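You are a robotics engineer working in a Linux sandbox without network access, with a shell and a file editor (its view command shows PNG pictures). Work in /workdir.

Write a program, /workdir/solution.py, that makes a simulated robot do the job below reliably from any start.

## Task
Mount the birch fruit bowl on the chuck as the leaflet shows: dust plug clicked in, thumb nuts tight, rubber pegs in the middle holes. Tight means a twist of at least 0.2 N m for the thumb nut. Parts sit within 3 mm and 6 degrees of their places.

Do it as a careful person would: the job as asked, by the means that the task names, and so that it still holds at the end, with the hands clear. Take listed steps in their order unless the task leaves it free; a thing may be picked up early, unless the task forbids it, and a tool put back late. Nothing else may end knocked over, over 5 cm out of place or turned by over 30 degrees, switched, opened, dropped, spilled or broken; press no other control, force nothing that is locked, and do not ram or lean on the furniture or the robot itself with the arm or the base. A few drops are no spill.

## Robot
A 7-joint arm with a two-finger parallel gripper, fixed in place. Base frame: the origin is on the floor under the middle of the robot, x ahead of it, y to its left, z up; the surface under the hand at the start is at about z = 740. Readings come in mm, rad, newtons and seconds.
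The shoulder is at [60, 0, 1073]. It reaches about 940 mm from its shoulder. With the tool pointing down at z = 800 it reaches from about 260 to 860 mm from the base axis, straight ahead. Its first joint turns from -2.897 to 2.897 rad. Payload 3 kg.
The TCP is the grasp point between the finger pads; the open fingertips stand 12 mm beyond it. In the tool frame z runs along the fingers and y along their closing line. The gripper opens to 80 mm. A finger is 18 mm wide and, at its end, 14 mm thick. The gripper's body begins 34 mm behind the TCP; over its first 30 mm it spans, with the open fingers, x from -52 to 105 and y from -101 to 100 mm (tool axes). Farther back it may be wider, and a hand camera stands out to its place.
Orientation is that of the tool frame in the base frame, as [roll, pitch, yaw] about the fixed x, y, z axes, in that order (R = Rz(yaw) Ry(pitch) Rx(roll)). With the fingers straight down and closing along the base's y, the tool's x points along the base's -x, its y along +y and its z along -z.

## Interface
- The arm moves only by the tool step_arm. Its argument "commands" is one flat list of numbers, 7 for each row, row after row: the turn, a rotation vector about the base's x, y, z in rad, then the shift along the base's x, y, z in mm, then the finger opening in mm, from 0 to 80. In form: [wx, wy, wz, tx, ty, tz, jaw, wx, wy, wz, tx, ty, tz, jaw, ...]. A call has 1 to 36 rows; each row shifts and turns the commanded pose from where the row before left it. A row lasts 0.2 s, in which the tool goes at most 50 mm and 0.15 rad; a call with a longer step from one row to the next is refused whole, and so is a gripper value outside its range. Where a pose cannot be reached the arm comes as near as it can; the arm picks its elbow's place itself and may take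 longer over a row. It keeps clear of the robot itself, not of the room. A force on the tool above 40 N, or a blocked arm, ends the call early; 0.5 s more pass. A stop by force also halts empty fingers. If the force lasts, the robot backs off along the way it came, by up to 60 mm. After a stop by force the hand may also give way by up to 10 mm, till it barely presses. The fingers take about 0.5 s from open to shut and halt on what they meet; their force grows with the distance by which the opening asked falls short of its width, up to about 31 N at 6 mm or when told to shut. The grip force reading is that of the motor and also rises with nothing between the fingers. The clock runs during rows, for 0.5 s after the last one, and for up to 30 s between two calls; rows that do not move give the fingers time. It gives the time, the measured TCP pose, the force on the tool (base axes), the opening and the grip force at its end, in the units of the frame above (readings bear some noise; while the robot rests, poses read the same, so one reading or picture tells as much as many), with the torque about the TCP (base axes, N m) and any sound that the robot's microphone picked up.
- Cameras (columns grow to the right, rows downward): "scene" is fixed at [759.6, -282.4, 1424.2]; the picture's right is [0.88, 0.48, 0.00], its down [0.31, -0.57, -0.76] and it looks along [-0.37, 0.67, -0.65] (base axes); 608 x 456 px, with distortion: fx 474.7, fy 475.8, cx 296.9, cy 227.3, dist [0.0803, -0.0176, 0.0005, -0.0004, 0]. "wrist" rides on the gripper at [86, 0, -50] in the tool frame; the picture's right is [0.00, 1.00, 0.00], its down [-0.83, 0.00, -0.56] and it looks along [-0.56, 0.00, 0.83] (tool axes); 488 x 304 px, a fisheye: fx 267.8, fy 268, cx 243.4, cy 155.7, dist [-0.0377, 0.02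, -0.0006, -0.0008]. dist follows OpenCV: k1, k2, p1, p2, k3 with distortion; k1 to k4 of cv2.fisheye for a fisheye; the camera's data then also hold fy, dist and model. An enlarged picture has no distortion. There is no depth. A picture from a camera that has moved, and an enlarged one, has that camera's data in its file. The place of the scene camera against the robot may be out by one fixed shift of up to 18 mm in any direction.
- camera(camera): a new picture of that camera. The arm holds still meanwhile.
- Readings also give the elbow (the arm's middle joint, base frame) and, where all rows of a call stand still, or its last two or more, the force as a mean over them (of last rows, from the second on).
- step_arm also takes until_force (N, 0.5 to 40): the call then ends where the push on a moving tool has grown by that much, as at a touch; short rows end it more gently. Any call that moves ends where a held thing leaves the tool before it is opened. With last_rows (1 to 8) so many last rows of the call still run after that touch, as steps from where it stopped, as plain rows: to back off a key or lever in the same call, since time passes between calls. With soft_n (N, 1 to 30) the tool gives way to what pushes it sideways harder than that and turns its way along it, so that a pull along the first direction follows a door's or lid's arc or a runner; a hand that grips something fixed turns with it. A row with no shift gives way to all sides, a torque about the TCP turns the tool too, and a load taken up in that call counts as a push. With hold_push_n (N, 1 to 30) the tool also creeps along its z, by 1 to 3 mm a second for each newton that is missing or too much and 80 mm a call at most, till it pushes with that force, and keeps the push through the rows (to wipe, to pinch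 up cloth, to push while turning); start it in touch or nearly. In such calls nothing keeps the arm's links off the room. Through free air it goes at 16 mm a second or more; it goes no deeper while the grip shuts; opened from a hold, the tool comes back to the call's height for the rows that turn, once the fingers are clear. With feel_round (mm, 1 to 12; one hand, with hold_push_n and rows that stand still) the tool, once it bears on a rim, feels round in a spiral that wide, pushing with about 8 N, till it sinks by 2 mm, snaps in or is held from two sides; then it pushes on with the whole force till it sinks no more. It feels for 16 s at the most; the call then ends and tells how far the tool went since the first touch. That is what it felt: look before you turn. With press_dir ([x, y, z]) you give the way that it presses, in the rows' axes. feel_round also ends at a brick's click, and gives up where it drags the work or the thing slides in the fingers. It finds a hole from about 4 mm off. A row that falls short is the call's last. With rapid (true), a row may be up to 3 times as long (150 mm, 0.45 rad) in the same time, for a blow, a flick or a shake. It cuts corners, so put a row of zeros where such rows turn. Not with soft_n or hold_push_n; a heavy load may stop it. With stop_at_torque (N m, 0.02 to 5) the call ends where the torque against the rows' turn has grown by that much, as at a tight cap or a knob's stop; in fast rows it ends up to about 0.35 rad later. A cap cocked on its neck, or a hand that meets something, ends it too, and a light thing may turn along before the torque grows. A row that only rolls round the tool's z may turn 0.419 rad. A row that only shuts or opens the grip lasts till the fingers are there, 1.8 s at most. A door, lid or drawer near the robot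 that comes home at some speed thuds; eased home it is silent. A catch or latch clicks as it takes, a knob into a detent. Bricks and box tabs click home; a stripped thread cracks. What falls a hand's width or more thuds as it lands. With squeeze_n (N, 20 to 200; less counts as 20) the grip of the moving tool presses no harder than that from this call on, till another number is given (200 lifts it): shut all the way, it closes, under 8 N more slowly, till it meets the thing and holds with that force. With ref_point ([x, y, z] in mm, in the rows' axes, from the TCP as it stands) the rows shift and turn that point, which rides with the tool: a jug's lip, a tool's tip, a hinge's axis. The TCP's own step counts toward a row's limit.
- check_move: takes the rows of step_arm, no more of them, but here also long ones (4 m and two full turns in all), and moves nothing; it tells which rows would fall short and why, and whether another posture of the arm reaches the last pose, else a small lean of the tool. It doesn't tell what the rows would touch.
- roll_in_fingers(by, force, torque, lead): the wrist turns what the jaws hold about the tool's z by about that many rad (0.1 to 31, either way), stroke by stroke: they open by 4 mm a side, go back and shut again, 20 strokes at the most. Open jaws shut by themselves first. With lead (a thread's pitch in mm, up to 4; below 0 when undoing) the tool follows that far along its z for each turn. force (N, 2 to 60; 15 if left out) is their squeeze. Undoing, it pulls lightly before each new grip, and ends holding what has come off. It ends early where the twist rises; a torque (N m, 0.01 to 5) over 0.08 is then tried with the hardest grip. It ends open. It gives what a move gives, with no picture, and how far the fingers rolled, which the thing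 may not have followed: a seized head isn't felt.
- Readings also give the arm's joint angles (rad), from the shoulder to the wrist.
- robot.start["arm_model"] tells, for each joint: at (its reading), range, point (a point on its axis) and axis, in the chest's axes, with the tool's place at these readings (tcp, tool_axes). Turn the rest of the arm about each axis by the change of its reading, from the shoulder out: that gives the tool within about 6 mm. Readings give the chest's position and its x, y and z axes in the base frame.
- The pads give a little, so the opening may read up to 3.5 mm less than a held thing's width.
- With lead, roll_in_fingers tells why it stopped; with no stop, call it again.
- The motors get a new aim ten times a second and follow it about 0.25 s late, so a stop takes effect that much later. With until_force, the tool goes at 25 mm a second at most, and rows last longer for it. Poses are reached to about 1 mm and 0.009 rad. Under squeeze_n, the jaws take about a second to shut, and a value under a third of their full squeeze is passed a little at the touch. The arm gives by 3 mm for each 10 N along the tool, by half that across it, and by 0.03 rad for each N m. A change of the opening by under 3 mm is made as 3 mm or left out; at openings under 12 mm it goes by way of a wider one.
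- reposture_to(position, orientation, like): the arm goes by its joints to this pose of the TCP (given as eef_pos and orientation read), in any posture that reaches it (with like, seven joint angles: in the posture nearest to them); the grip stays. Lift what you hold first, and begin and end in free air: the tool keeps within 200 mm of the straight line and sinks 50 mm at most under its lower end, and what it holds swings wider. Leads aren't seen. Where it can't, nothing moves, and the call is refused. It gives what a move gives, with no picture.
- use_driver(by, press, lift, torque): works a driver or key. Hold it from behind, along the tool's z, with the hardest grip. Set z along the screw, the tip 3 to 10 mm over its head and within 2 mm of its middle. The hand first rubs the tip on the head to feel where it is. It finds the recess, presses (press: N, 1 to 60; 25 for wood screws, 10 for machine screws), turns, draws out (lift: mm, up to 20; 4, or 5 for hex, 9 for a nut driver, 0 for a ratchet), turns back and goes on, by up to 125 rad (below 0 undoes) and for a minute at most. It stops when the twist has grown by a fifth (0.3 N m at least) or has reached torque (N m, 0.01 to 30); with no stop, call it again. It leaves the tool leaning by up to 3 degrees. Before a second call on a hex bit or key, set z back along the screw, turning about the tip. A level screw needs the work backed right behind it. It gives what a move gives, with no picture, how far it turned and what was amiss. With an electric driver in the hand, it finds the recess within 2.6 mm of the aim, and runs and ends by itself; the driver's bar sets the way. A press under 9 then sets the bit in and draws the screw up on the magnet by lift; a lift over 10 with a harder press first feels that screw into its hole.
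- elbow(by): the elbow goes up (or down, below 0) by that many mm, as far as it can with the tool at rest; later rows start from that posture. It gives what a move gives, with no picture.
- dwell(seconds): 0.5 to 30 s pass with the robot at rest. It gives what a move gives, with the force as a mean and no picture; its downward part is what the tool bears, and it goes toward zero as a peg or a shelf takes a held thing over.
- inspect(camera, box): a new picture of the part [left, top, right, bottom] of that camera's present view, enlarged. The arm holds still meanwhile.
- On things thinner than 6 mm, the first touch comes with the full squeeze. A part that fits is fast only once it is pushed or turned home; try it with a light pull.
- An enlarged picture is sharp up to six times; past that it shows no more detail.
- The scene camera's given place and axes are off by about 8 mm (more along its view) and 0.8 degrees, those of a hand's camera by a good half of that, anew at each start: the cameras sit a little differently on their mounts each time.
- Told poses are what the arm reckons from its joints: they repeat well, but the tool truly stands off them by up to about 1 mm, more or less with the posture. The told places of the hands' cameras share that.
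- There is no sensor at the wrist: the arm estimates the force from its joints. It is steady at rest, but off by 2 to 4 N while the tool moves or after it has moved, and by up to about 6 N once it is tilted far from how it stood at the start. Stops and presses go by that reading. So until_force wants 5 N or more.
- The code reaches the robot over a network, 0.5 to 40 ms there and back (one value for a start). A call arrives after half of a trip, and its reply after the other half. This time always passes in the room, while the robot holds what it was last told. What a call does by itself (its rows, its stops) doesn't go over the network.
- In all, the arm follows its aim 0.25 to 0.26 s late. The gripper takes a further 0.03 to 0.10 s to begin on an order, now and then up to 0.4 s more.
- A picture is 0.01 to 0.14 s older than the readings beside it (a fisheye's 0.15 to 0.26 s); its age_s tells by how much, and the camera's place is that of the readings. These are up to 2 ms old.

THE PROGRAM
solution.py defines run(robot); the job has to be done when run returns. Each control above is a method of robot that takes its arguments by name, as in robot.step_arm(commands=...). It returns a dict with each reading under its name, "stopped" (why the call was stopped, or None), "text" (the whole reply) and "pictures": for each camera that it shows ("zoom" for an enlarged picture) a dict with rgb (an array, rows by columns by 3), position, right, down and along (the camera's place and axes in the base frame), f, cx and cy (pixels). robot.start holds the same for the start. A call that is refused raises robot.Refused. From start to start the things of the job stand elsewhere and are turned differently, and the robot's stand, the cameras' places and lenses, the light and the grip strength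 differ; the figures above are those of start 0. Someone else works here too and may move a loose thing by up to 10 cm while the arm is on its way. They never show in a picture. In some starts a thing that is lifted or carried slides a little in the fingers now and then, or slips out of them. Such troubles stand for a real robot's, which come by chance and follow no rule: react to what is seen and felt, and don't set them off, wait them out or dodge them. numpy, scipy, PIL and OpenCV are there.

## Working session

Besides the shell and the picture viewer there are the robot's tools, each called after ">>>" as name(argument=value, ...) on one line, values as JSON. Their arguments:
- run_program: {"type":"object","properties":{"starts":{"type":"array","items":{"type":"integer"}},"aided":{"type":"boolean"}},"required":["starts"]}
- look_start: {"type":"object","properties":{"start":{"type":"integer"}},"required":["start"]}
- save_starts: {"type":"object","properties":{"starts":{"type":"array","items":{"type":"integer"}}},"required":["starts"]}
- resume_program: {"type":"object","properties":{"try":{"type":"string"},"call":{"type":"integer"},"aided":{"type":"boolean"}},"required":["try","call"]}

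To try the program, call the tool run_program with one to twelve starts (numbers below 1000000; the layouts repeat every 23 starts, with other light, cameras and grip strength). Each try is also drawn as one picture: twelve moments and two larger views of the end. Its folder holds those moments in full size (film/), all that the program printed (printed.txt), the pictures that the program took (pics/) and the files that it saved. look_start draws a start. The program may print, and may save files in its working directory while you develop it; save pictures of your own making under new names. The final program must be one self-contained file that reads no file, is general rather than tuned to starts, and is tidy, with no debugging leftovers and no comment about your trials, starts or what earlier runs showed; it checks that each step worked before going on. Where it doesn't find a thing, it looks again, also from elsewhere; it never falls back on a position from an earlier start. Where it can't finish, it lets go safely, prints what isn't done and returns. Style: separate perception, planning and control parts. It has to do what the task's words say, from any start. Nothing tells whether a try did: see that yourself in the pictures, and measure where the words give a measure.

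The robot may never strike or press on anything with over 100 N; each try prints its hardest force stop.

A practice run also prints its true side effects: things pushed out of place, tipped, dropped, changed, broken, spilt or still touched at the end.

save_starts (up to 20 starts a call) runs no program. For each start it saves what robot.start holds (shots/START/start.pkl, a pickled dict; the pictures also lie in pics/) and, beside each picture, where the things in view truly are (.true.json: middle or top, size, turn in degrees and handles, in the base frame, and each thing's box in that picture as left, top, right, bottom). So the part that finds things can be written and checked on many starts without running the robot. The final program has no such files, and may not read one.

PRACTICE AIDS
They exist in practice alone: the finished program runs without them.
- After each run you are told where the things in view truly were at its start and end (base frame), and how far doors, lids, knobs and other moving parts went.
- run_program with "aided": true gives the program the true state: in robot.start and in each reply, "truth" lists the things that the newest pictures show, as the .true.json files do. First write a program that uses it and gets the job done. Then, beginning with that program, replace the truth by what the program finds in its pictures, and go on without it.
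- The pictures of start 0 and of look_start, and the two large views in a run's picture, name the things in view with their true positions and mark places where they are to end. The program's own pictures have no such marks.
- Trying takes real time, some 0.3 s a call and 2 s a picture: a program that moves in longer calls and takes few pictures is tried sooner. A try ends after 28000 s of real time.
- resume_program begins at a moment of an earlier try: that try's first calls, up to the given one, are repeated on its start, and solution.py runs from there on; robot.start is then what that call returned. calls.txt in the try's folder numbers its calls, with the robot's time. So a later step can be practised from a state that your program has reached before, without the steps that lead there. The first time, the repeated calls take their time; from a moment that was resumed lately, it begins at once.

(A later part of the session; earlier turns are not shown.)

View /workdir/tmp/m.png

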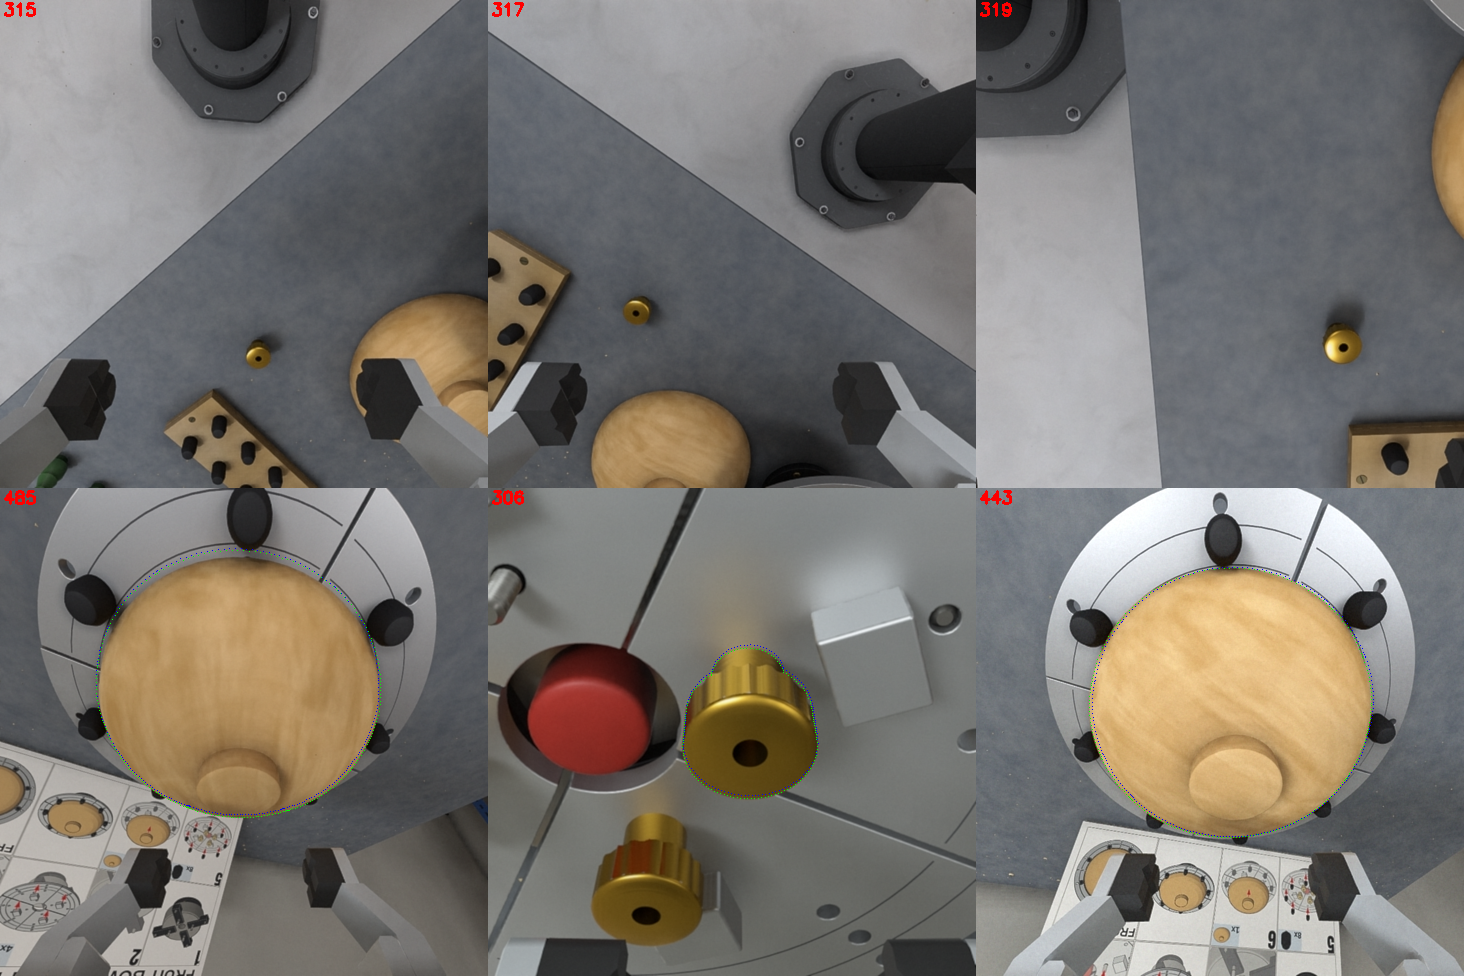

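```bash
cd /workdir && cat build.sh && wc -l src/*.py
```

```text
#!/bin/bash
cd /workdir; first=1; : > prog.py
for f in src/*.py; do [ $first = 1 ] || echo >> prog.py; first=0; cat $f >> prog.py; done
python3 - <<'P'
s=open('/workdir/prog.py').read().rstrip()+'\n'; open('/workdir/prog.py','w').write(s)
P
python3 -c "import prog"
   16 src/00_head.py
  131 src/10_base.py
  226 src/30_view.py
   98 src/40_parts.py
  187 src/45_find.py
  124 src/48_bench.py
  240 src/50_plan.py
  102 src/60_arm.py
   66 src/65_scout.py
  295 src/70_job.py
 1485 total
```

```bash
cd /workdir && cat src/00_head.py src/10_base.py src/30_view.py
```

```text
"""Mounts the fruit bowl in the chuck's button jaws, in the order of the leaflet.

Lengths are in mm and angles in rad. Perception fits the outlines of the kit's
parts to pictures from the hand camera, planning picks grasps and routes that
keep clear of what has been seen, and control carries them out and checks them.
"""

import collections
import copy
import dataclasses
import itertools

import cv2
import numpy as np
from scipy.spatial import ConvexHull, cKDTree
from scipy.spatial.transform import Rotation
# ============================================================================
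# Geometry
# ============================================================================

UP = np.array([0.0, 0.0, 1.0])
FINGERS_DOWN = np.diag([-1.0, 1.0, -1.0])
QUARTERS = np.arange(4) * np.pi / 2
SHOULDER = np.array([60.0, 0.0, 1073.0])


def wrap(angle, period=2 * np.pi):
    return (angle + period / 2) % period - period / 2


def unit(vector):
    return vector / np.maximum(np.linalg.norm(vector, axis=-1, keepdims=True), 1e-9)


def turn(rotvec):
    return Rotation.from_rotvec(rotvec).as_matrix()


def polar(radius, angle, z=0.0):
    radius, angle, z = np.broadcast_arrays(radius, angle, z)
    return np.stack([radius * np.cos(angle), radius * np.sin(angle), z], axis=-1).astype(float)


def lattice(xs, ys=None):
    """A level grid of points, indexed by row (y) and column (x)."""
    return np.stack(np.broadcast_arrays(xs[None], (xs if ys is None else ys)[:, None], 0.0), axis=-1)


def bearing(vector):
    return float(np.arctan2(vector[1], vector[0]))


def apart(a, b):
    """Level distance between points."""
    return np.linalg.norm((np.asarray(a) - np.asarray(b))[..., :2], axis=-1)


class Pose:
    """A rigid placement: position p in mm and rotation matrix R."""

    def __init__(self, p=(0.0, 0.0, 0.0), R=np.eye(3)):
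        self.p, self.R = np.array(p, float), np.array(R, float)

    @classmethod
    def level(cls, p, yaw=0.0):
        return cls(p, turn(UP * yaw))

    @classmethod
    def tool(cls, p, heading, pitch=0.0):
        """Fingers down, the camera looking along heading; pitch tips its view downward."""
        return cls(p, turn(UP * heading) @ turn([0.0, pitch, 0.0]) @ FINGERS_DOWN)

    def __matmul__(self, other):
        return Pose(self.p + self.R @ other.p, self.R @ other.R)

    def __call__(self, points):
        return np.asarray(points, float) @ self.R.T + self.p

    def inverse(self):
        return Pose(-self.R.T @ self.p, self.R.T)

    def moved(self, shift, rotvec=(0.0, 0.0, 0.0)):
        """Shifted, and turned about its own origin, both in the outer axes."""
        return Pose(self.p + shift, turn(rotvec) @ self.R)

    def raised(self, height):
        return Pose(self.p + UP * height, self.R)

    def turn_to(self, other):
        return Rotation.from_matrix(other.R @ self.R.T).as_rotvec()

    @property
    def yaw(self):
        return bearing(self.R[:, 0])

    @property
    def heading(self):
        return wrap(bearing(self.R[:, 1]) - np.pi / 2)

    @property
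    def lean(self):
        return float(np.arccos(np.clip(self.R[2, 2], -1.0, 1.0)))


def ring(radius, z, centre=(0.0, 0.0), count=48):
    return polar(radius, np.arange(count) * 2 * np.pi / count, z) + [centre[0], centre[1], 0.0]


def lathe(*profile, count=48):
    return np.concatenate([ring(radius, z, count=count) for radius, z in profile])


def box(xs, ys, zs):
    return np.array(list(itertools.product(xs, ys, zs)), float)


def grown(points, margin):
    """Corners whose hull holds the points with a margin (one value, or one for each axis)."""
    return (np.reshape(points, (-1, 1, 3)) + box(*[(-1, 1)] * 3) * margin).reshape(-1, 3)


class Solid:
    """The convex hull of some points."""

    def __init__(self, points):
        hull = ConvexHull(points)
        self.corners, self.faces = hull.points[hull.vertices], hull.points[hull.simplices]
        self.planes = np.unique(hull.equations.round(3), axis=0)

    def distance(self, points):
        """How far the points are outside, at least; below 0 inside."""
        return (points @ self.planes[:, :3].T + self.planes[:, 3]).max(axis=-1)

    def skin(self, spacing=4.0):
        """Points all over the surface."""
        points = []
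        for face in self.faces:
            count = int(np.linalg.norm(np.ptp(face, axis=0)) / spacing) + 1
            i, j = np.triu_indices(count + 1)
            points.append(np.column_stack([i, j - i, count - j]) / count @ face)
        points = np.concatenate(points)
        return points[np.unique((points / spacing).round(), axis=0, return_index=True)[1]]


def drum(radius, bottom, top, centre=(0.0, 0.0)):
    return Solid(lathe((radius, bottom), (radius, top), count=16) + [centre[0], centre[1], 0.0])

# ============================================================================
# Perception: pictures and outline fitting
# ============================================================================

FAINTEST_EDGE = 2.5


class View:
    """A picture, the place and lens of its camera, and the solids known to stand in its way."""

    def __init__(self, picture, mount=Pose(), blockers=()):
        self.blockers = list(blockers)
        self.rgb = np.asarray(picture["rgb"], np.float32)
        axes = np.column_stack([picture["right"], picture["down"], picture["along"]])
        self.told = Pose(picture["position"], Rotation.from_matrix(axes).as_matrix())
        self.camera = self.told @ mount
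        self.focal = np.array([picture["f"], picture.get("fy", picture["f"])], float)
        self.centre = np.array([picture["cx"], picture["cy"]], float)
        self.model = picture.get("model")
        self.dist = np.array(picture.get("dist", ()), float)
        self.signals = {}

    def remounted(self, mount):
        view = copy.copy(self)
        view.camera = self.told @ mount
        return view

    def _fisheye_gain(self, angle):
        return np.polyval([*self.dist[::-1], 1.0], angle ** 2)

    def project(self, points):
        local = (np.asarray(points, float) - self.camera.p) @ self.camera.R
        if self.model == "fisheye":
            angle = np.arctan2(np.linalg.norm(local[..., :2], axis=-1, keepdims=True), local[..., 2:])
            angle = np.minimum(angle, 1.6)
            flat = unit(local[..., :2]) * angle * self._fisheye_gain(angle)
        else:
            flat = local[..., :2] / np.maximum(local[..., 2:], 1e-3)
            if self.model is not None:
                k1, k2, p1, p2, k3 = self.dist
                x, y = flat[..., 0], flat[..., 1]
                r2 = np.minimum(x * x + y * y, 1.2)
                gain = 1 + r2 * (k1 + r2 * (k2 + r2 * k3))
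                flat = np.stack([x * gain + 2 * p1 * x * y + p2 * (r2 + 2 * x * x),
                                 y * gain + 2 * p2 * x * y + p1 * (r2 + 2 * y * y)], axis=-1)
        return np.clip(flat * self.focal + self.centre, -1e5, 1e5)

    def hulls(self, solids):
        """The outlines in the picture of convex solids, as far as they lie in front of the camera."""
        outlines = []
        for solid in solids:
            depth = ((solid - self.camera.p) @ self.camera.R[:, 2] - 25.0)[:, None]
            front = depth[:, 0] > 0
            share = (depth[front] / (depth[front] - depth[~front].T))[..., None]
            cuts = solid[front, None] * (1 - share) + solid[~front] * share
            if front.any():
                outlines.append(cv2.convexHull(np.float32(self.project(np.vstack([solid[front], *cuts])))))
        return outlines

    def unblocked(self, blockers=()):
        """An image that is 1 where no known solid stands in the way."""
        free = np.ones(self.rgb.shape[:2], np.float32)
        for hull in self.hulls([*self.blockers, *blockers]):
            cv2.fillConvexPoly(free, hull.astype(np.int32), 0.0)
        return free

    def sees(self, pixels, margin=2.0):
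        size = np.array(self.rgb.shape[1::-1])
        return np.all((pixels >= margin) & (pixels <= size - 1 - margin), axis=-1)

    def mm_per_pixel(self, points):
        offset = np.asarray(points, float) - self.camera.p
        if self.model == "fisheye":
            return np.linalg.norm(offset, axis=-1) / self.focal[0]
        return np.maximum(offset @ self.camera.R[:, 2], 1.0) / self.focal[0]

    def signal(self, weights):
        """A slightly smoothed mix of the colour channels."""
        if weights not in self.signals:
            self.signals[weights] = cv2.GaussianBlur(self.rgb @ np.float32(weights), (0, 0), 0.8)
        return self.signals[weights]

    def sample(self, image, pixels):
        pixels = np.asarray(pixels, np.float32)
        grid = pixels if pixels.ndim == 3 else pixels[None]
        values = cv2.remap(image, grid[..., 0], grid[..., 1], cv2.INTER_LINEAR,
                           borderMode=cv2.BORDER_REPLICATE)
        return values if pixels.ndim == 3 else values[0]


class Shape:
    """What a part looks like: a union of convex solids, and level rims.

    The part stands out from its surroundings in the colour mix `signal`. Of
    the solids' outline only the stretch between the heights `span` is used.
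    Each rim is a closed, anticlockwise loop of points with a sign: +1 if the
    signal is higher inside it, -1 if it is lower.
    """

    def __init__(self, signal, solids=(), rims=(), span=(-np.inf, np.inf), spacing=1.0):
        self.signal, self.solids, self.rims = signal, solids, rims
        self.span, self.spacing = span, spacing

    def outline(self, view, pose):
        """Points of the part's visible edges, and the picture direction in which the signal falls."""
        points, normals = [np.zeros((0, 3))], [np.zeros((0, 2))]
        hulls = view.hulls(map(pose, self.solids))
        for index, solid in enumerate(self.solids):
            order = cv2.convexHull(view.project(pose(solid)).astype(np.float32), returnPoints=False)
            loop, normal = self._along(view, pose, solid[order.ravel()])
            keep = (loop[:, 2] >= self.span[0]) & (loop[:, 2] <= self.span[1])
            keep &= ~covered(view.project(pose(loop)) + normal, hulls[:index] + hulls[index + 1:])
            points.append(loop[keep])
            normals.append(normal[keep])
        for rim, sign in self.rims:
            loop, normal = self._along(view, pose, rim)
            points.append(loop)
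            normals.append(sign * normal)
        return np.concatenate(points), np.concatenate(normals)

    def _along(self, view, pose, corners):
        """Evenly spaced points of a closed loop, with outward normals in the picture."""
        ring = np.vstack([corners, corners[:1]])
        length = np.r_[0.0, np.cumsum(np.linalg.norm(np.diff(ring, axis=0), axis=1))]
        marks = np.arange(self.spacing / 2, length[-1], self.spacing)

        def at(distance):
            return np.column_stack([np.interp(distance % length[-1], length, axis) for axis in ring.T])

        tangent = unit(view.project(pose(at(marks + 0.3))) - view.project(pose(at(marks - 0.3))))
        area = cv2.contourArea(view.project(pose(corners)).astype(np.float32), True)
        return at(marks), np.sign(area) * np.column_stack([tangent[:, 1], -tangent[:, 0]])


def covered(pixels, hulls):
    """Which pixels lie inside any of the convex polygons."""
    hidden = np.zeros(len(pixels), bool)
    for hull in hulls:
        corners = hull.reshape(-1, 2)
        sides = np.roll(corners, -1, axis=0) - corners
        offset = pixels[:, None] - corners
        cross = sides[:, 0] * offset[..., 1] - sides[:, 1] * offset[..., 0]
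        hidden |= np.all(cross >= 0, axis=1) | np.all(cross <= 0, axis=1)
    return hidden


class Edges:
    """Where the edges of a shape are found in one view, searched for `reach` mm about a pose."""

    def __init__(self, view, shape, pose, reach, blockers=()):
        points, normals = shape.outline(view, pose)
        pixels = view.project(pose(points))
        usable = view.sees(pixels, 4.0) & ~covered(pixels, view.hulls([*view.blockers, *blockers]))
        self.view, self.shown = view, float(usable.sum()) / max(len(usable), 1)
        self.expected = int(usable.sum())
        points, normals, pixels = points[usable], normals[usable], pixels[usable]
        scale = view.mm_per_pixel(pose(points))
        found, offset = np.zeros(len(points), bool), np.zeros(len(points))
        if len(points):
            found, offset = self._steepest(view.signal(shape.signal), pixels, normals,
                                           max(reach / np.median(scale), 2.0))
        self.points, self.normals, self.scale = points[found], normals[found], scale[found]
        self.pixels = (pixels + offset[:, None] * normals)[found]

    def _steepest(self, image, pixels, normals, reach):
        steps = np.arange(-np.ceil(reach) - 1.5, np.ceil(reach) + 1.6, 0.5)
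        along = np.column_stack([-normals[:, 1], normals[:, 0]])
        line = pixels[:, None] + steps[None, :, None] * normals[:, None]
        profile = np.mean([self.view.sample(image, line + side * along[:, None]) for side in (-1, 0, 1)], axis=0)
        fall = profile[:, :-2] - profile[:, 2:]
        peak = (fall[:, 1:-1] >= fall[:, :-2]) & (fall[:, 1:-1] > fall[:, 2:])
        merit = np.where(peak, fall[:, 1:-1], 0.0) * (1 - 0.4 * (steps[2:-2] / steps[-1]) ** 2)
        best, rows = merit.argmax(axis=1), np.arange(len(pixels))
        left, top, right = (fall[rows, best + k] for k in range(3))
        nudge = 0.25 * (left - right) / np.minimum(left - 2 * top + right, -1e-6)
        return merit[rows, best] > FAINTEST_EDGE, steps[best + 2] + np.clip(nudge, -0.25, 0.25)

    def misfit(self, pose, view=None):
        """Distance in mm between each edge found and the shape's edge at this pose."""
        pixels = (view or self.view).project(pose(self.points))
        return np.sum((pixels - self.pixels) * self.normals, axis=1) * self.scale

    def support(self, pose):
        """The share of the edges in view that lie where this pose has them."""
        close = np.abs(self.misfit(pose)) < np.maximum(0.35, 0.9 * self.scale)
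        return float(close.sum()) / max(self.expected, 12)


def robust_solve(misfit, spread, tolerance, start=None):
    """Gauss-Newton that discounts outliers; `spread` is each parameter's likely size."""
    spread = np.asarray(spread, float)
    x = np.zeros(len(spread)) if start is None else np.array(start, float)
    for _ in range(6):
        residual = misfit(x)
        slopes = np.column_stack([(misfit(x + 1e-3 * step) - residual) * 1e3 for step in np.diag(spread)])
        weight = 1 / (tolerance ** 2 + residual ** 2) * tolerance ** 2 / (tolerance ** 2 + residual ** 2) / 4
        normal = slopes.T @ (slopes * weight[:, None]) + np.eye(len(x))
        change = -np.linalg.solve(normal, slopes.T @ (weight * residual) + x / spread)
        x += change * spread
        if np.abs(slopes @ change).max(initial=0.0) < 0.01:
            break
    return x


Fit = collections.namedtuple("Fit", "pose support shown")


def fit_shape(view, shape, guess, spread, reach, blockers=(), pivot=None):
    """Refines a pose. `spread` gives the likely shift along and turn about the x, y and z of `pivot`, or of the guess."""
    spread, pivot = np.asarray(spread, float), pivot or guess
    free = np.flatnonzero(spread)

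    def placed(x):
        change = np.zeros(6)
        change[free] = x
        return pivot @ Pose(change[:3], turn(change[3:])) @ pivot.inverse() @ guess

    x = np.zeros(len(free))
    for width in [*np.geomspace(max(reach, 0.8), 0.8, 2 + int(reach > 1.5) + int(reach > 4) * 2), 0.6]:
        edges = Edges(view, shape, placed(x), width, blockers)
        if len(edges.points) < 8:
            return Fit(guess, 0.0, edges.shown)
        tolerance = max(0.4 * width, 0.5 * np.median(edges.scale))
        x = robust_solve(lambda x: edges.misfit(placed(x)), spread[free], tolerance, x)
    return Fit(placed(x), edges.support(placed(x)), edges.shown)
```

```bash
cd /workdir && cat src/40_parts.py src/45_find.py
```

```text
# ============================================================================
# Perception: the kit (z = 0 where a part rests; on the chuck, at the jaws' top)
# ============================================================================

BRIGHT, DARK = (0.33, 0.34, 0.33), (-0.5, -0.4, -0.1)
RED, YELLOW = (1.0, -0.7, -0.3), (0.7, 0.3, -1.0)
WOOD = ((0.35, 0.9), 0.25)

LEAFLET_HEIGHT, LEAFLET_BORDER = 310.0, 35.0
JAW_HEIGHT, BORE_TOP = 82.0, -4.0
STUD_RADIUS, STUD_TOP, DOWEL_RADIUS = 38.0, 23.0, 81.3
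PLATE_TOP, PLATE_RADIUS, PEG_RING = 8.0, 126.6, 103.9
PLUG_TOP, PLUG_SNAP = 25.6, 6.4
NUT_THREAD = 6.0
LUG = np.array([64.8, 0.0, 21.0])
LUG_SOLID = box((55.4, 74.2), (-11.0, 11.0), (PLATE_TOP, LUG[2]))
PLATE_HOLES = np.vstack([[STUD_RADIUS, 0, 0], [DOWEL_RADIUS, 0, 0],
                         *(polar([88.8, PEG_RING, 118.0], side * np.pi / 8) for side in (-1, 1))])
JAWS = [Pose.level((0, 0, 0), angle) for angle in QUARTERS]


def sector(z, count=40):
    """The edge of a jaw plate."""
    def arc(radius, count):
        half = np.pi / 4 - np.arcsin(1.0 / radius)
        return polar(radius, np.linspace(-half, half, count), z)
    return np.vstack([arc(PLATE_RADIUS, count), arc(21.0, count // 4)[::-1]])


CHUCK = Shape(DARK, [jaw(box((20.15, 88.15), (-11.95, 11.95), (BORE_TOP, 0))) for jaw in JAWS],
              span=(-0.01, 1.0), spacing=1.5)
PLUG = Shape(RED, [lathe((10.0, 0), (10.0, 8.4)),
                   lathe((13.25, 8.4), (14.1, 9.2), (14.1, 24.4), (13.75, 25.2), (12.95, PLUG_TOP))], spacing=0.7)
NUT = Shape(YELLOW, [lathe((8.0, 0), (8.0, 14.1)),
                     lathe((12.8, 14.1), (12.8, 24.1), (12.1, 24.8), (10.8, 25.4))], spacing=0.7)
PEG = Shape(DARK, [lathe((8.55, 0), (8.55, 13.1), (6.45, 18.65), (5.85, 19.25))], spacing=0.5)
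BOWL = Shape(YELLOW, [lathe((94.7, 0), (94.8, 4), (93.9, 10), (91.8, 17), (86.9, 25), (80, 33), (69, 40), (53, 46), count=96),
                      lathe((25, 45), (25, 64))], spacing=2.5)
PLATE = Shape(BRIGHT, rims=[(ring(3.1, PLATE_TOP, hole, 24), -1) for hole in PLATE_HOLES] + [(sector(PLATE_TOP), 1)])

CHUCK_BULK = [drum(60.0, -JAW_HEIGHT, BORE_TOP)] + [solid for jaw in JAWS for solid in (
    Solid(jaw(box((20, 88), (-12, 12), (-22, 0)))),
    drum(3.0, 0.0, STUD_TOP, jaw([STUD_RADIUS, 0, 0])), drum(3.0, 0.0, PLATE_TOP, jaw([DOWEL_RADIUS, 0, 0])))]


@dataclasses.dataclass(eq=False)
class Kind:
    """A kind of part: how it looks, how it is held and where it goes."""

    name: str
    shape: Shape
    colour: object          # marks its colour in a plan view
    radius: float
    waist: float            # the height of its widest place
    bulk: list              # convex solids that hold it
    pinch: tuple            # the point between the pads
    floor: float            # the fingertips stay above this height
    width: float            # between the pads
    seats: list             # its poses on the chuck
    mouth: float            # it may first touch this far above its seat
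    proud: float = 0.0      # it rests this far above its seat till it is pressed or screwed home
    stands_on: float = 0.0  # height of its holder

    def __post_init__(self):
        self.skin = np.concatenate([solid.skin() for solid in self.bulk])


PLUGS = Kind(
    "dust plug", PLUG, lambda plan: plan.tint((-0.5, 0.22), 0.35), radius=14.1, waist=20.0,
    bulk=[drum(10.0, 0.0, 8.4), drum(14.1, 8.4, PLUG_TOP)], pinch=(0, 0, 20.0), floor=12.0, width=27.0,
    seats=[Pose((0, 0, 11.0 - PLUG_TOP))], mouth=10.6, proud=PLUG_SNAP)
PLATES = Kind(
    "jaw plate", PLATE, None, radius=60.0, waist=PLATE_TOP,
    bulk=[Solid(np.vstack([sector(0.0, 8), sector(PLATE_TOP, 8)])), Solid(LUG_SOLID)],
    pinch=(LUG[0], 0, 16.0), floor=10.0, width=20.5, seats=JAWS, mouth=STUD_TOP)
NUTS = Kind(
    "thumb nut", NUT, lambda plan: plan.tint((0.45, 1.0), 0.58), radius=12.8, waist=19.0,
    bulk=[drum(8.0, 0.0, 14.1), drum(12.8, 14.1, 25.4)], pinch=(0, 0, 20.5), floor=11.0, width=24.7,
    seats=[Pose(jaw([STUD_RADIUS, 0, PLATE_TOP])) for jaw in JAWS], mouth=STUD_TOP - PLATE_TOP, proud=NUT_THREAD)
PEGS = Kind(
    "rubber peg", PEG, lambda plan: 0.33 * (plan.black() - plan.tint(*WOOD)), radius=8.5, waist=10.0,
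    bulk=[drum(4.0, -8.0, 0.0), drum(8.55, 0.0, 19.25)], pinch=(0, 0, 9.0), floor=3.0, width=16.0,
    seats=[Pose(polar(PEG_RING, angle, PLATE_TOP)) for angle in np.arange(1, 16, 2) * np.pi / 8],
    mouth=8.0, stands_on=15.0)
BOWLS = Kind(
    "fruit bowl", BOWL, lambda plan: plan.tint(*WOOD), radius=94.0, waist=15.0,
    bulk=[Solid(lathe((95, 0), (93, 17), (81, 33), (54, 47), (25, 51), count=24)), drum(25.0, 50.0, 65.0)],
    pinch=(0, 0, 60.0), floor=54.0, width=50.0, seats=[Pose((0, 0, PLATE_TOP))], mouth=19.25)
KINDS = (PLUGS, PLATES, NUTS, PEGS, BOWLS)


def fingers(opening):
    """The corners of the fingers' convex pieces, in the tool frame."""
    inner = opening / 2
    return [piece * [1, side, 1] for side in (-1, 1) for piece in (
        box((-9, 9), (inner, inner + 14), (-12, 12)),
        np.vstack([box((-10, 10), (inner + 3, inner + 16), (-8,)), box((-11, 11), (inner + 3, inner + 34), (-34,))]))]

# ============================================================================
# Perception: finding things
# ============================================================================

WORK_RADIUS = 1000.0        # about the shoulder
BENCH_RADIUS = 620.0        # about the chuck


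class PlanView:
    """A picture redrawn as if seen from straight above, true for things at one height."""

    def __init__(self, view, height, scale, blockers=(), about=SHOULDER, radius=WORK_RADIUS):
        def shows(points):
            steep = unit(view.camera.p - points)[..., 2] > 0.4
            return view.sees(view.project(points)) & steep & (apart(points, about) < radius)

        coarse = lattice(np.arange(-radius, radius, 20.0)) + [about[0], about[1], height]
        shown = coarse[shows(coarse)] if shows(coarse).any() else coarse[0, :1]
        self.origin, self.scale = shown.min(axis=0) - [20.0, 20.0, 0.0], scale
        points = self.origin + lattice(*(np.arange(0.0, span + 40.0, scale) for span in np.ptp(shown, axis=0)[:2]))
        pixels = view.project(points)
        self.valid = shows(points) & (view.sample(view.unblocked(blockers), pixels) > 0.99)
        self.rgb = view.sample(view.rgb, pixels)

    def tint(self, hues, least_saturation):
        """Where the colour is warm; a hue of 0 is red and of 1 yellow."""
        red, green, blue = np.moveaxis(self.rgb, -1, 0)
        hue = (green - blue) / np.maximum(red - blue, 1.0)
        return 1.0 * ((red - blue > least_saturation * red + 5) & (hue > hues[0]) & (hue < hues[1]))

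    def black(self):
        shade = self.shade()
        return (shade < np.nan_to_num(self.mean_over(shade, np.ones((41, 41)))) - 0.45) * (1 - self.tint((-1, 2), 0.4))

    def shade(self):
        return np.log(self.rgb.mean(axis=-1) + 12)

    def mean_over(self, image, stencil):
        """The image's mean under the stencil, wherever at least a third of that is in view; else NaN."""
        stencil = np.float32(stencil) / stencil.sum()
        total, share = (cv2.filter2D(np.float32(layer), -1, stencil, borderType=cv2.BORDER_CONSTANT)
                        for layer in (image * self.valid, self.valid))
        return np.where(share > 0.33, total / np.maximum(share, 0.33), np.nan)

    def contrast(self, image, inside, outside):
        return np.nan_to_num(self.mean_over(image, inside) - self.mean_over(image, outside))

    def stencil_points(self, radius):
        count = np.ceil(radius / self.scale)
        return lattice(np.arange(-count, count + 1) * self.scale)

    def peaks(self, scores, least, spacing, count):
        """The highest peaks in a stack of score maps, each as (place, index of its map)."""
        best, which = np.max(scores, axis=0), np.argmax(scores, axis=0)
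        found = []
        while len(found) < count and best.max() > least:
            row, column = np.unravel_index(best.argmax(), best.shape)
            found.append((self.origin + [column * self.scale, row * self.scale, 0.0], which[row, column]))
            cv2.circle(best, (int(column), int(row)), int(spacing / self.scale), 0.0, -1)
        return found


def find_chuck(view, height, **region):
    """Fits of the chuck at the places that show a dark cross of its size, the best first."""
    plan = PlanView(view, height, 3.0, **region)
    grid, shade = plan.stencil_points(100.0), plan.shade()
    yaws, scores = np.radians(np.arange(0, 90, 5)), []
    for yaw in yaws:
        arms = []
        for angle in QUARTERS:
            along, across, _ = np.moveaxis(grid @ turn(UP * (yaw + angle)), -1, 0)
            span = (along > 28) & (along < 86)
            arms.append(plan.contrast(shade, span & (abs(abs(across) - 20) < 7), span & (abs(across) < 11)))
        scores.append(np.clip(arms, -0.3, 0.6).mean(axis=0) + np.clip(np.min(arms, axis=0), -0.3, 0.3))
    fits = [fit_shape(view, CHUCK, Pose.level(place, yaws[index]), [8, 8, 8, 0, 0, 0.1], 6.0)
            for place, index in plan.peaks(scores, 0.15, 40.0, 5)]
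    return sorted((fit for fit in fits if fit.shown > 0.6), key=lambda fit: -fit.support)


def calibrate(views, chuck):
    """The hand camera's error of mounting and the chuck's pose that best explain views from several sides."""
    edges = []
    for view in views:
        for fit in find_chuck(view, chuck.p[2], about=chuck.p, radius=150.0)[:1]:
            guess = Pose.level(fit.pose.p, chuck.yaw + wrap(fit.pose.yaw - chuck.yaw, np.pi / 2))
            fit = fit_shape(view, CHUCK, guess, [5, 5, 5, 0.015, 0.015, 0.02], 2.0)
            if fit.support > 0.6:
                edges.append(Edges(view, CHUCK, fit.pose, 0.8))
    if len(edges) < 5:
        return None

    def unpack(x):
        return Pose(x[:3], turn(x[3:6])), chuck.moved(x[6:9], UP * x[9])

    def misfit(x):
        mount, pose = unpack(x)
        return np.concatenate([found.misfit(pose, found.view.remounted(mount)) for found in edges])

    x = None
    for tolerance in (15.0, 3.0, 0.8):
        x = robust_solve(misfit, [5, 5, 5, 0.015, 0.015, 0.015, 20, 20, 20, 0.1], tolerance, x)
    return unpack(x) if np.median(np.abs(misfit(x))) < 0.8 else None


def plate_guesses(view, height, blockers, **region):
    """Poses at which the picture shows a light sector of a plate's size."""
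    plan = PlanView(view, height + PLATE_TOP, 3.0, blockers, **region)
    grid, shade = plan.stencil_points(108.0), plan.shade()
    yaws, scores = np.radians(np.arange(0, 360, 10)), []
    for yaw in yaws:
        x, y, _ = np.moveaxis(grid @ turn(UP * yaw) + LUG, -1, 0)
        depths = np.array([(x - y) / np.sqrt(2) - 1, (x + y) / np.sqrt(2) - 1, PLATE_RADIUS - np.hypot(x, y)])
        sides = []
        for side in range(3):
            beside = (np.delete(depths, side, axis=0).min(axis=0) > 8) & (np.hypot(x, y) > 25)
            sides.append(plan.contrast(shade, beside & (abs(depths[side] - 7) < 5), beside & (abs(depths[side] + 7) < 5)))
        scores.append(np.tanh(np.array(sides) / 0.3).mean(axis=0))
    return [Pose.level(place - UP * PLATE_TOP, yaws[index]) @ Pose(-LUG * [1, 1, 0])
            for place, index in plan.peaks(scores, 0.25, 40.0, 6)]


def round_guesses(view, kind, height, blockers, **region):
    """Poses at which the picture shows a patch of the kind's colour and size."""
    plan = PlanView(view, height + kind.waist, max(1.5, kind.radius / 25), blockers, **region)
    distance = np.linalg.norm(plan.stencil_points(1.8 * kind.radius), axis=-1) / kind.radius
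    score = plan.contrast(kind.colour(plan), distance < 0.9, (distance > 1.2) & (distance < 1.8))
    return [Pose(place - UP * kind.waist) for place, _ in plan.peaks([score], 0.35, 2 * kind.radius, len(kind.seats) + 4)]


def refit(view, kind, guess, reach, blockers=()):
    """Fits a part that stands level at the guess's height."""
    if kind is PLATES:
        return fit_shape(view, PLATE, guess, [reach, reach, 0, 0, 0, reach / 60], reach, [*blockers, guess(LUG_SOLID)])
    return fit_shape(view, kind.shape, guess, [reach, reach, 0, 0, 0, 0], reach, blockers)


def find_parts(view, kind, table, blockers=(), **region):
    """Fits of the upright parts of one kind that the picture shows."""
    height = table + kind.stands_on
    guesses = (plate_guesses(view, height, blockers, **region) if kind is PLATES
               else round_guesses(view, kind, height, blockers, **region))
    fits = [refit(view, kind, guess, np.clip(kind.radius / 3, 4.0, 9.0), blockers) for guess in guesses]
    return [fit for fit in fits if fit.support > 0.45 and fit.shown > 0.5]


def triangulate(first, second):
    """The points in space of the features that two undistorted pictures share."""
    sift, rays, descriptors = cv2.SIFT_create(), [], []
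    for view in (first, second):
        grey = np.uint8(view.rgb.mean(axis=-1))
        keys, described = sift.detectAndCompute(grey, np.uint8(view.unblocked()))
        if len(keys) < 2:
            return np.zeros((0, 3))
        flat = (np.array([key.pt for key in keys]) - view.centre) / view.focal
        rays.append(unit(np.column_stack([flat, np.ones(len(flat))])) @ view.camera.R.T)
        descriptors.append(described)
    points = []
    for best, rival in cv2.BFMatcher().knnMatch(*descriptors, k=2):
        lines = np.column_stack([rays[0][best.queryIdx], -rays[1][best.trainIdx]])
        baseline = second.camera.p - first.camera.p
        depths = np.linalg.lstsq(lines, baseline, rcond=None)[0]
        if best.distance < 0.85 * rival.distance and np.linalg.norm(lines @ depths - baseline) < 4.0:
            points.append(first.camera.p + depths[0] * lines[:, 0])
    return np.reshape(points, (-1, 3))


def find_leaflet(views, table):
    """The corners of the printed board that leans behind the chuck, or None."""
    points = np.vstack([triangulate(*pair) for pair in itertools.combinations(views, 2)])
    points = points[(points[:, 2] > table + 15) & (apart(points, SHOULDER) < 1300)]
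    if len(points) < 20:
        return None
    trios = points[np.random.default_rng(0).integers(len(points), size=(600, 3))]
    normals = unit(np.cross(trios[:, 1] - trios[:, 0], trios[:, 2] - trios[:, 0]))
    on_plane = np.abs(np.einsum("tk,tpk->tp", normals, points - trios[:, :1])) < 4.0
    on_plane[(np.abs(normals[:, 2]) > 0.85) | (np.linalg.norm(normals, axis=1) < 0.5)] = False
    points = points[on_plane[on_plane.sum(axis=1).argmax()]]
    if len(points) < 20:
        return None
    middle = points.mean(axis=0)
    normal = np.linalg.svd(points - middle, full_matrices=False)[2][2]
    across = unit(np.cross(UP, normal))
    slope = np.cross(normal, across)
    sides = np.percentile((points - middle) @ across, [1, 99]) + [-LEAFLET_BORDER, LEAFLET_BORDER]
    foot = (table - middle[2]) / slope[2]
    return middle + box(sides, (foot, foot + LEAFLET_HEIGHT), (0.0,))[:, :2] @ [across, slope]
```

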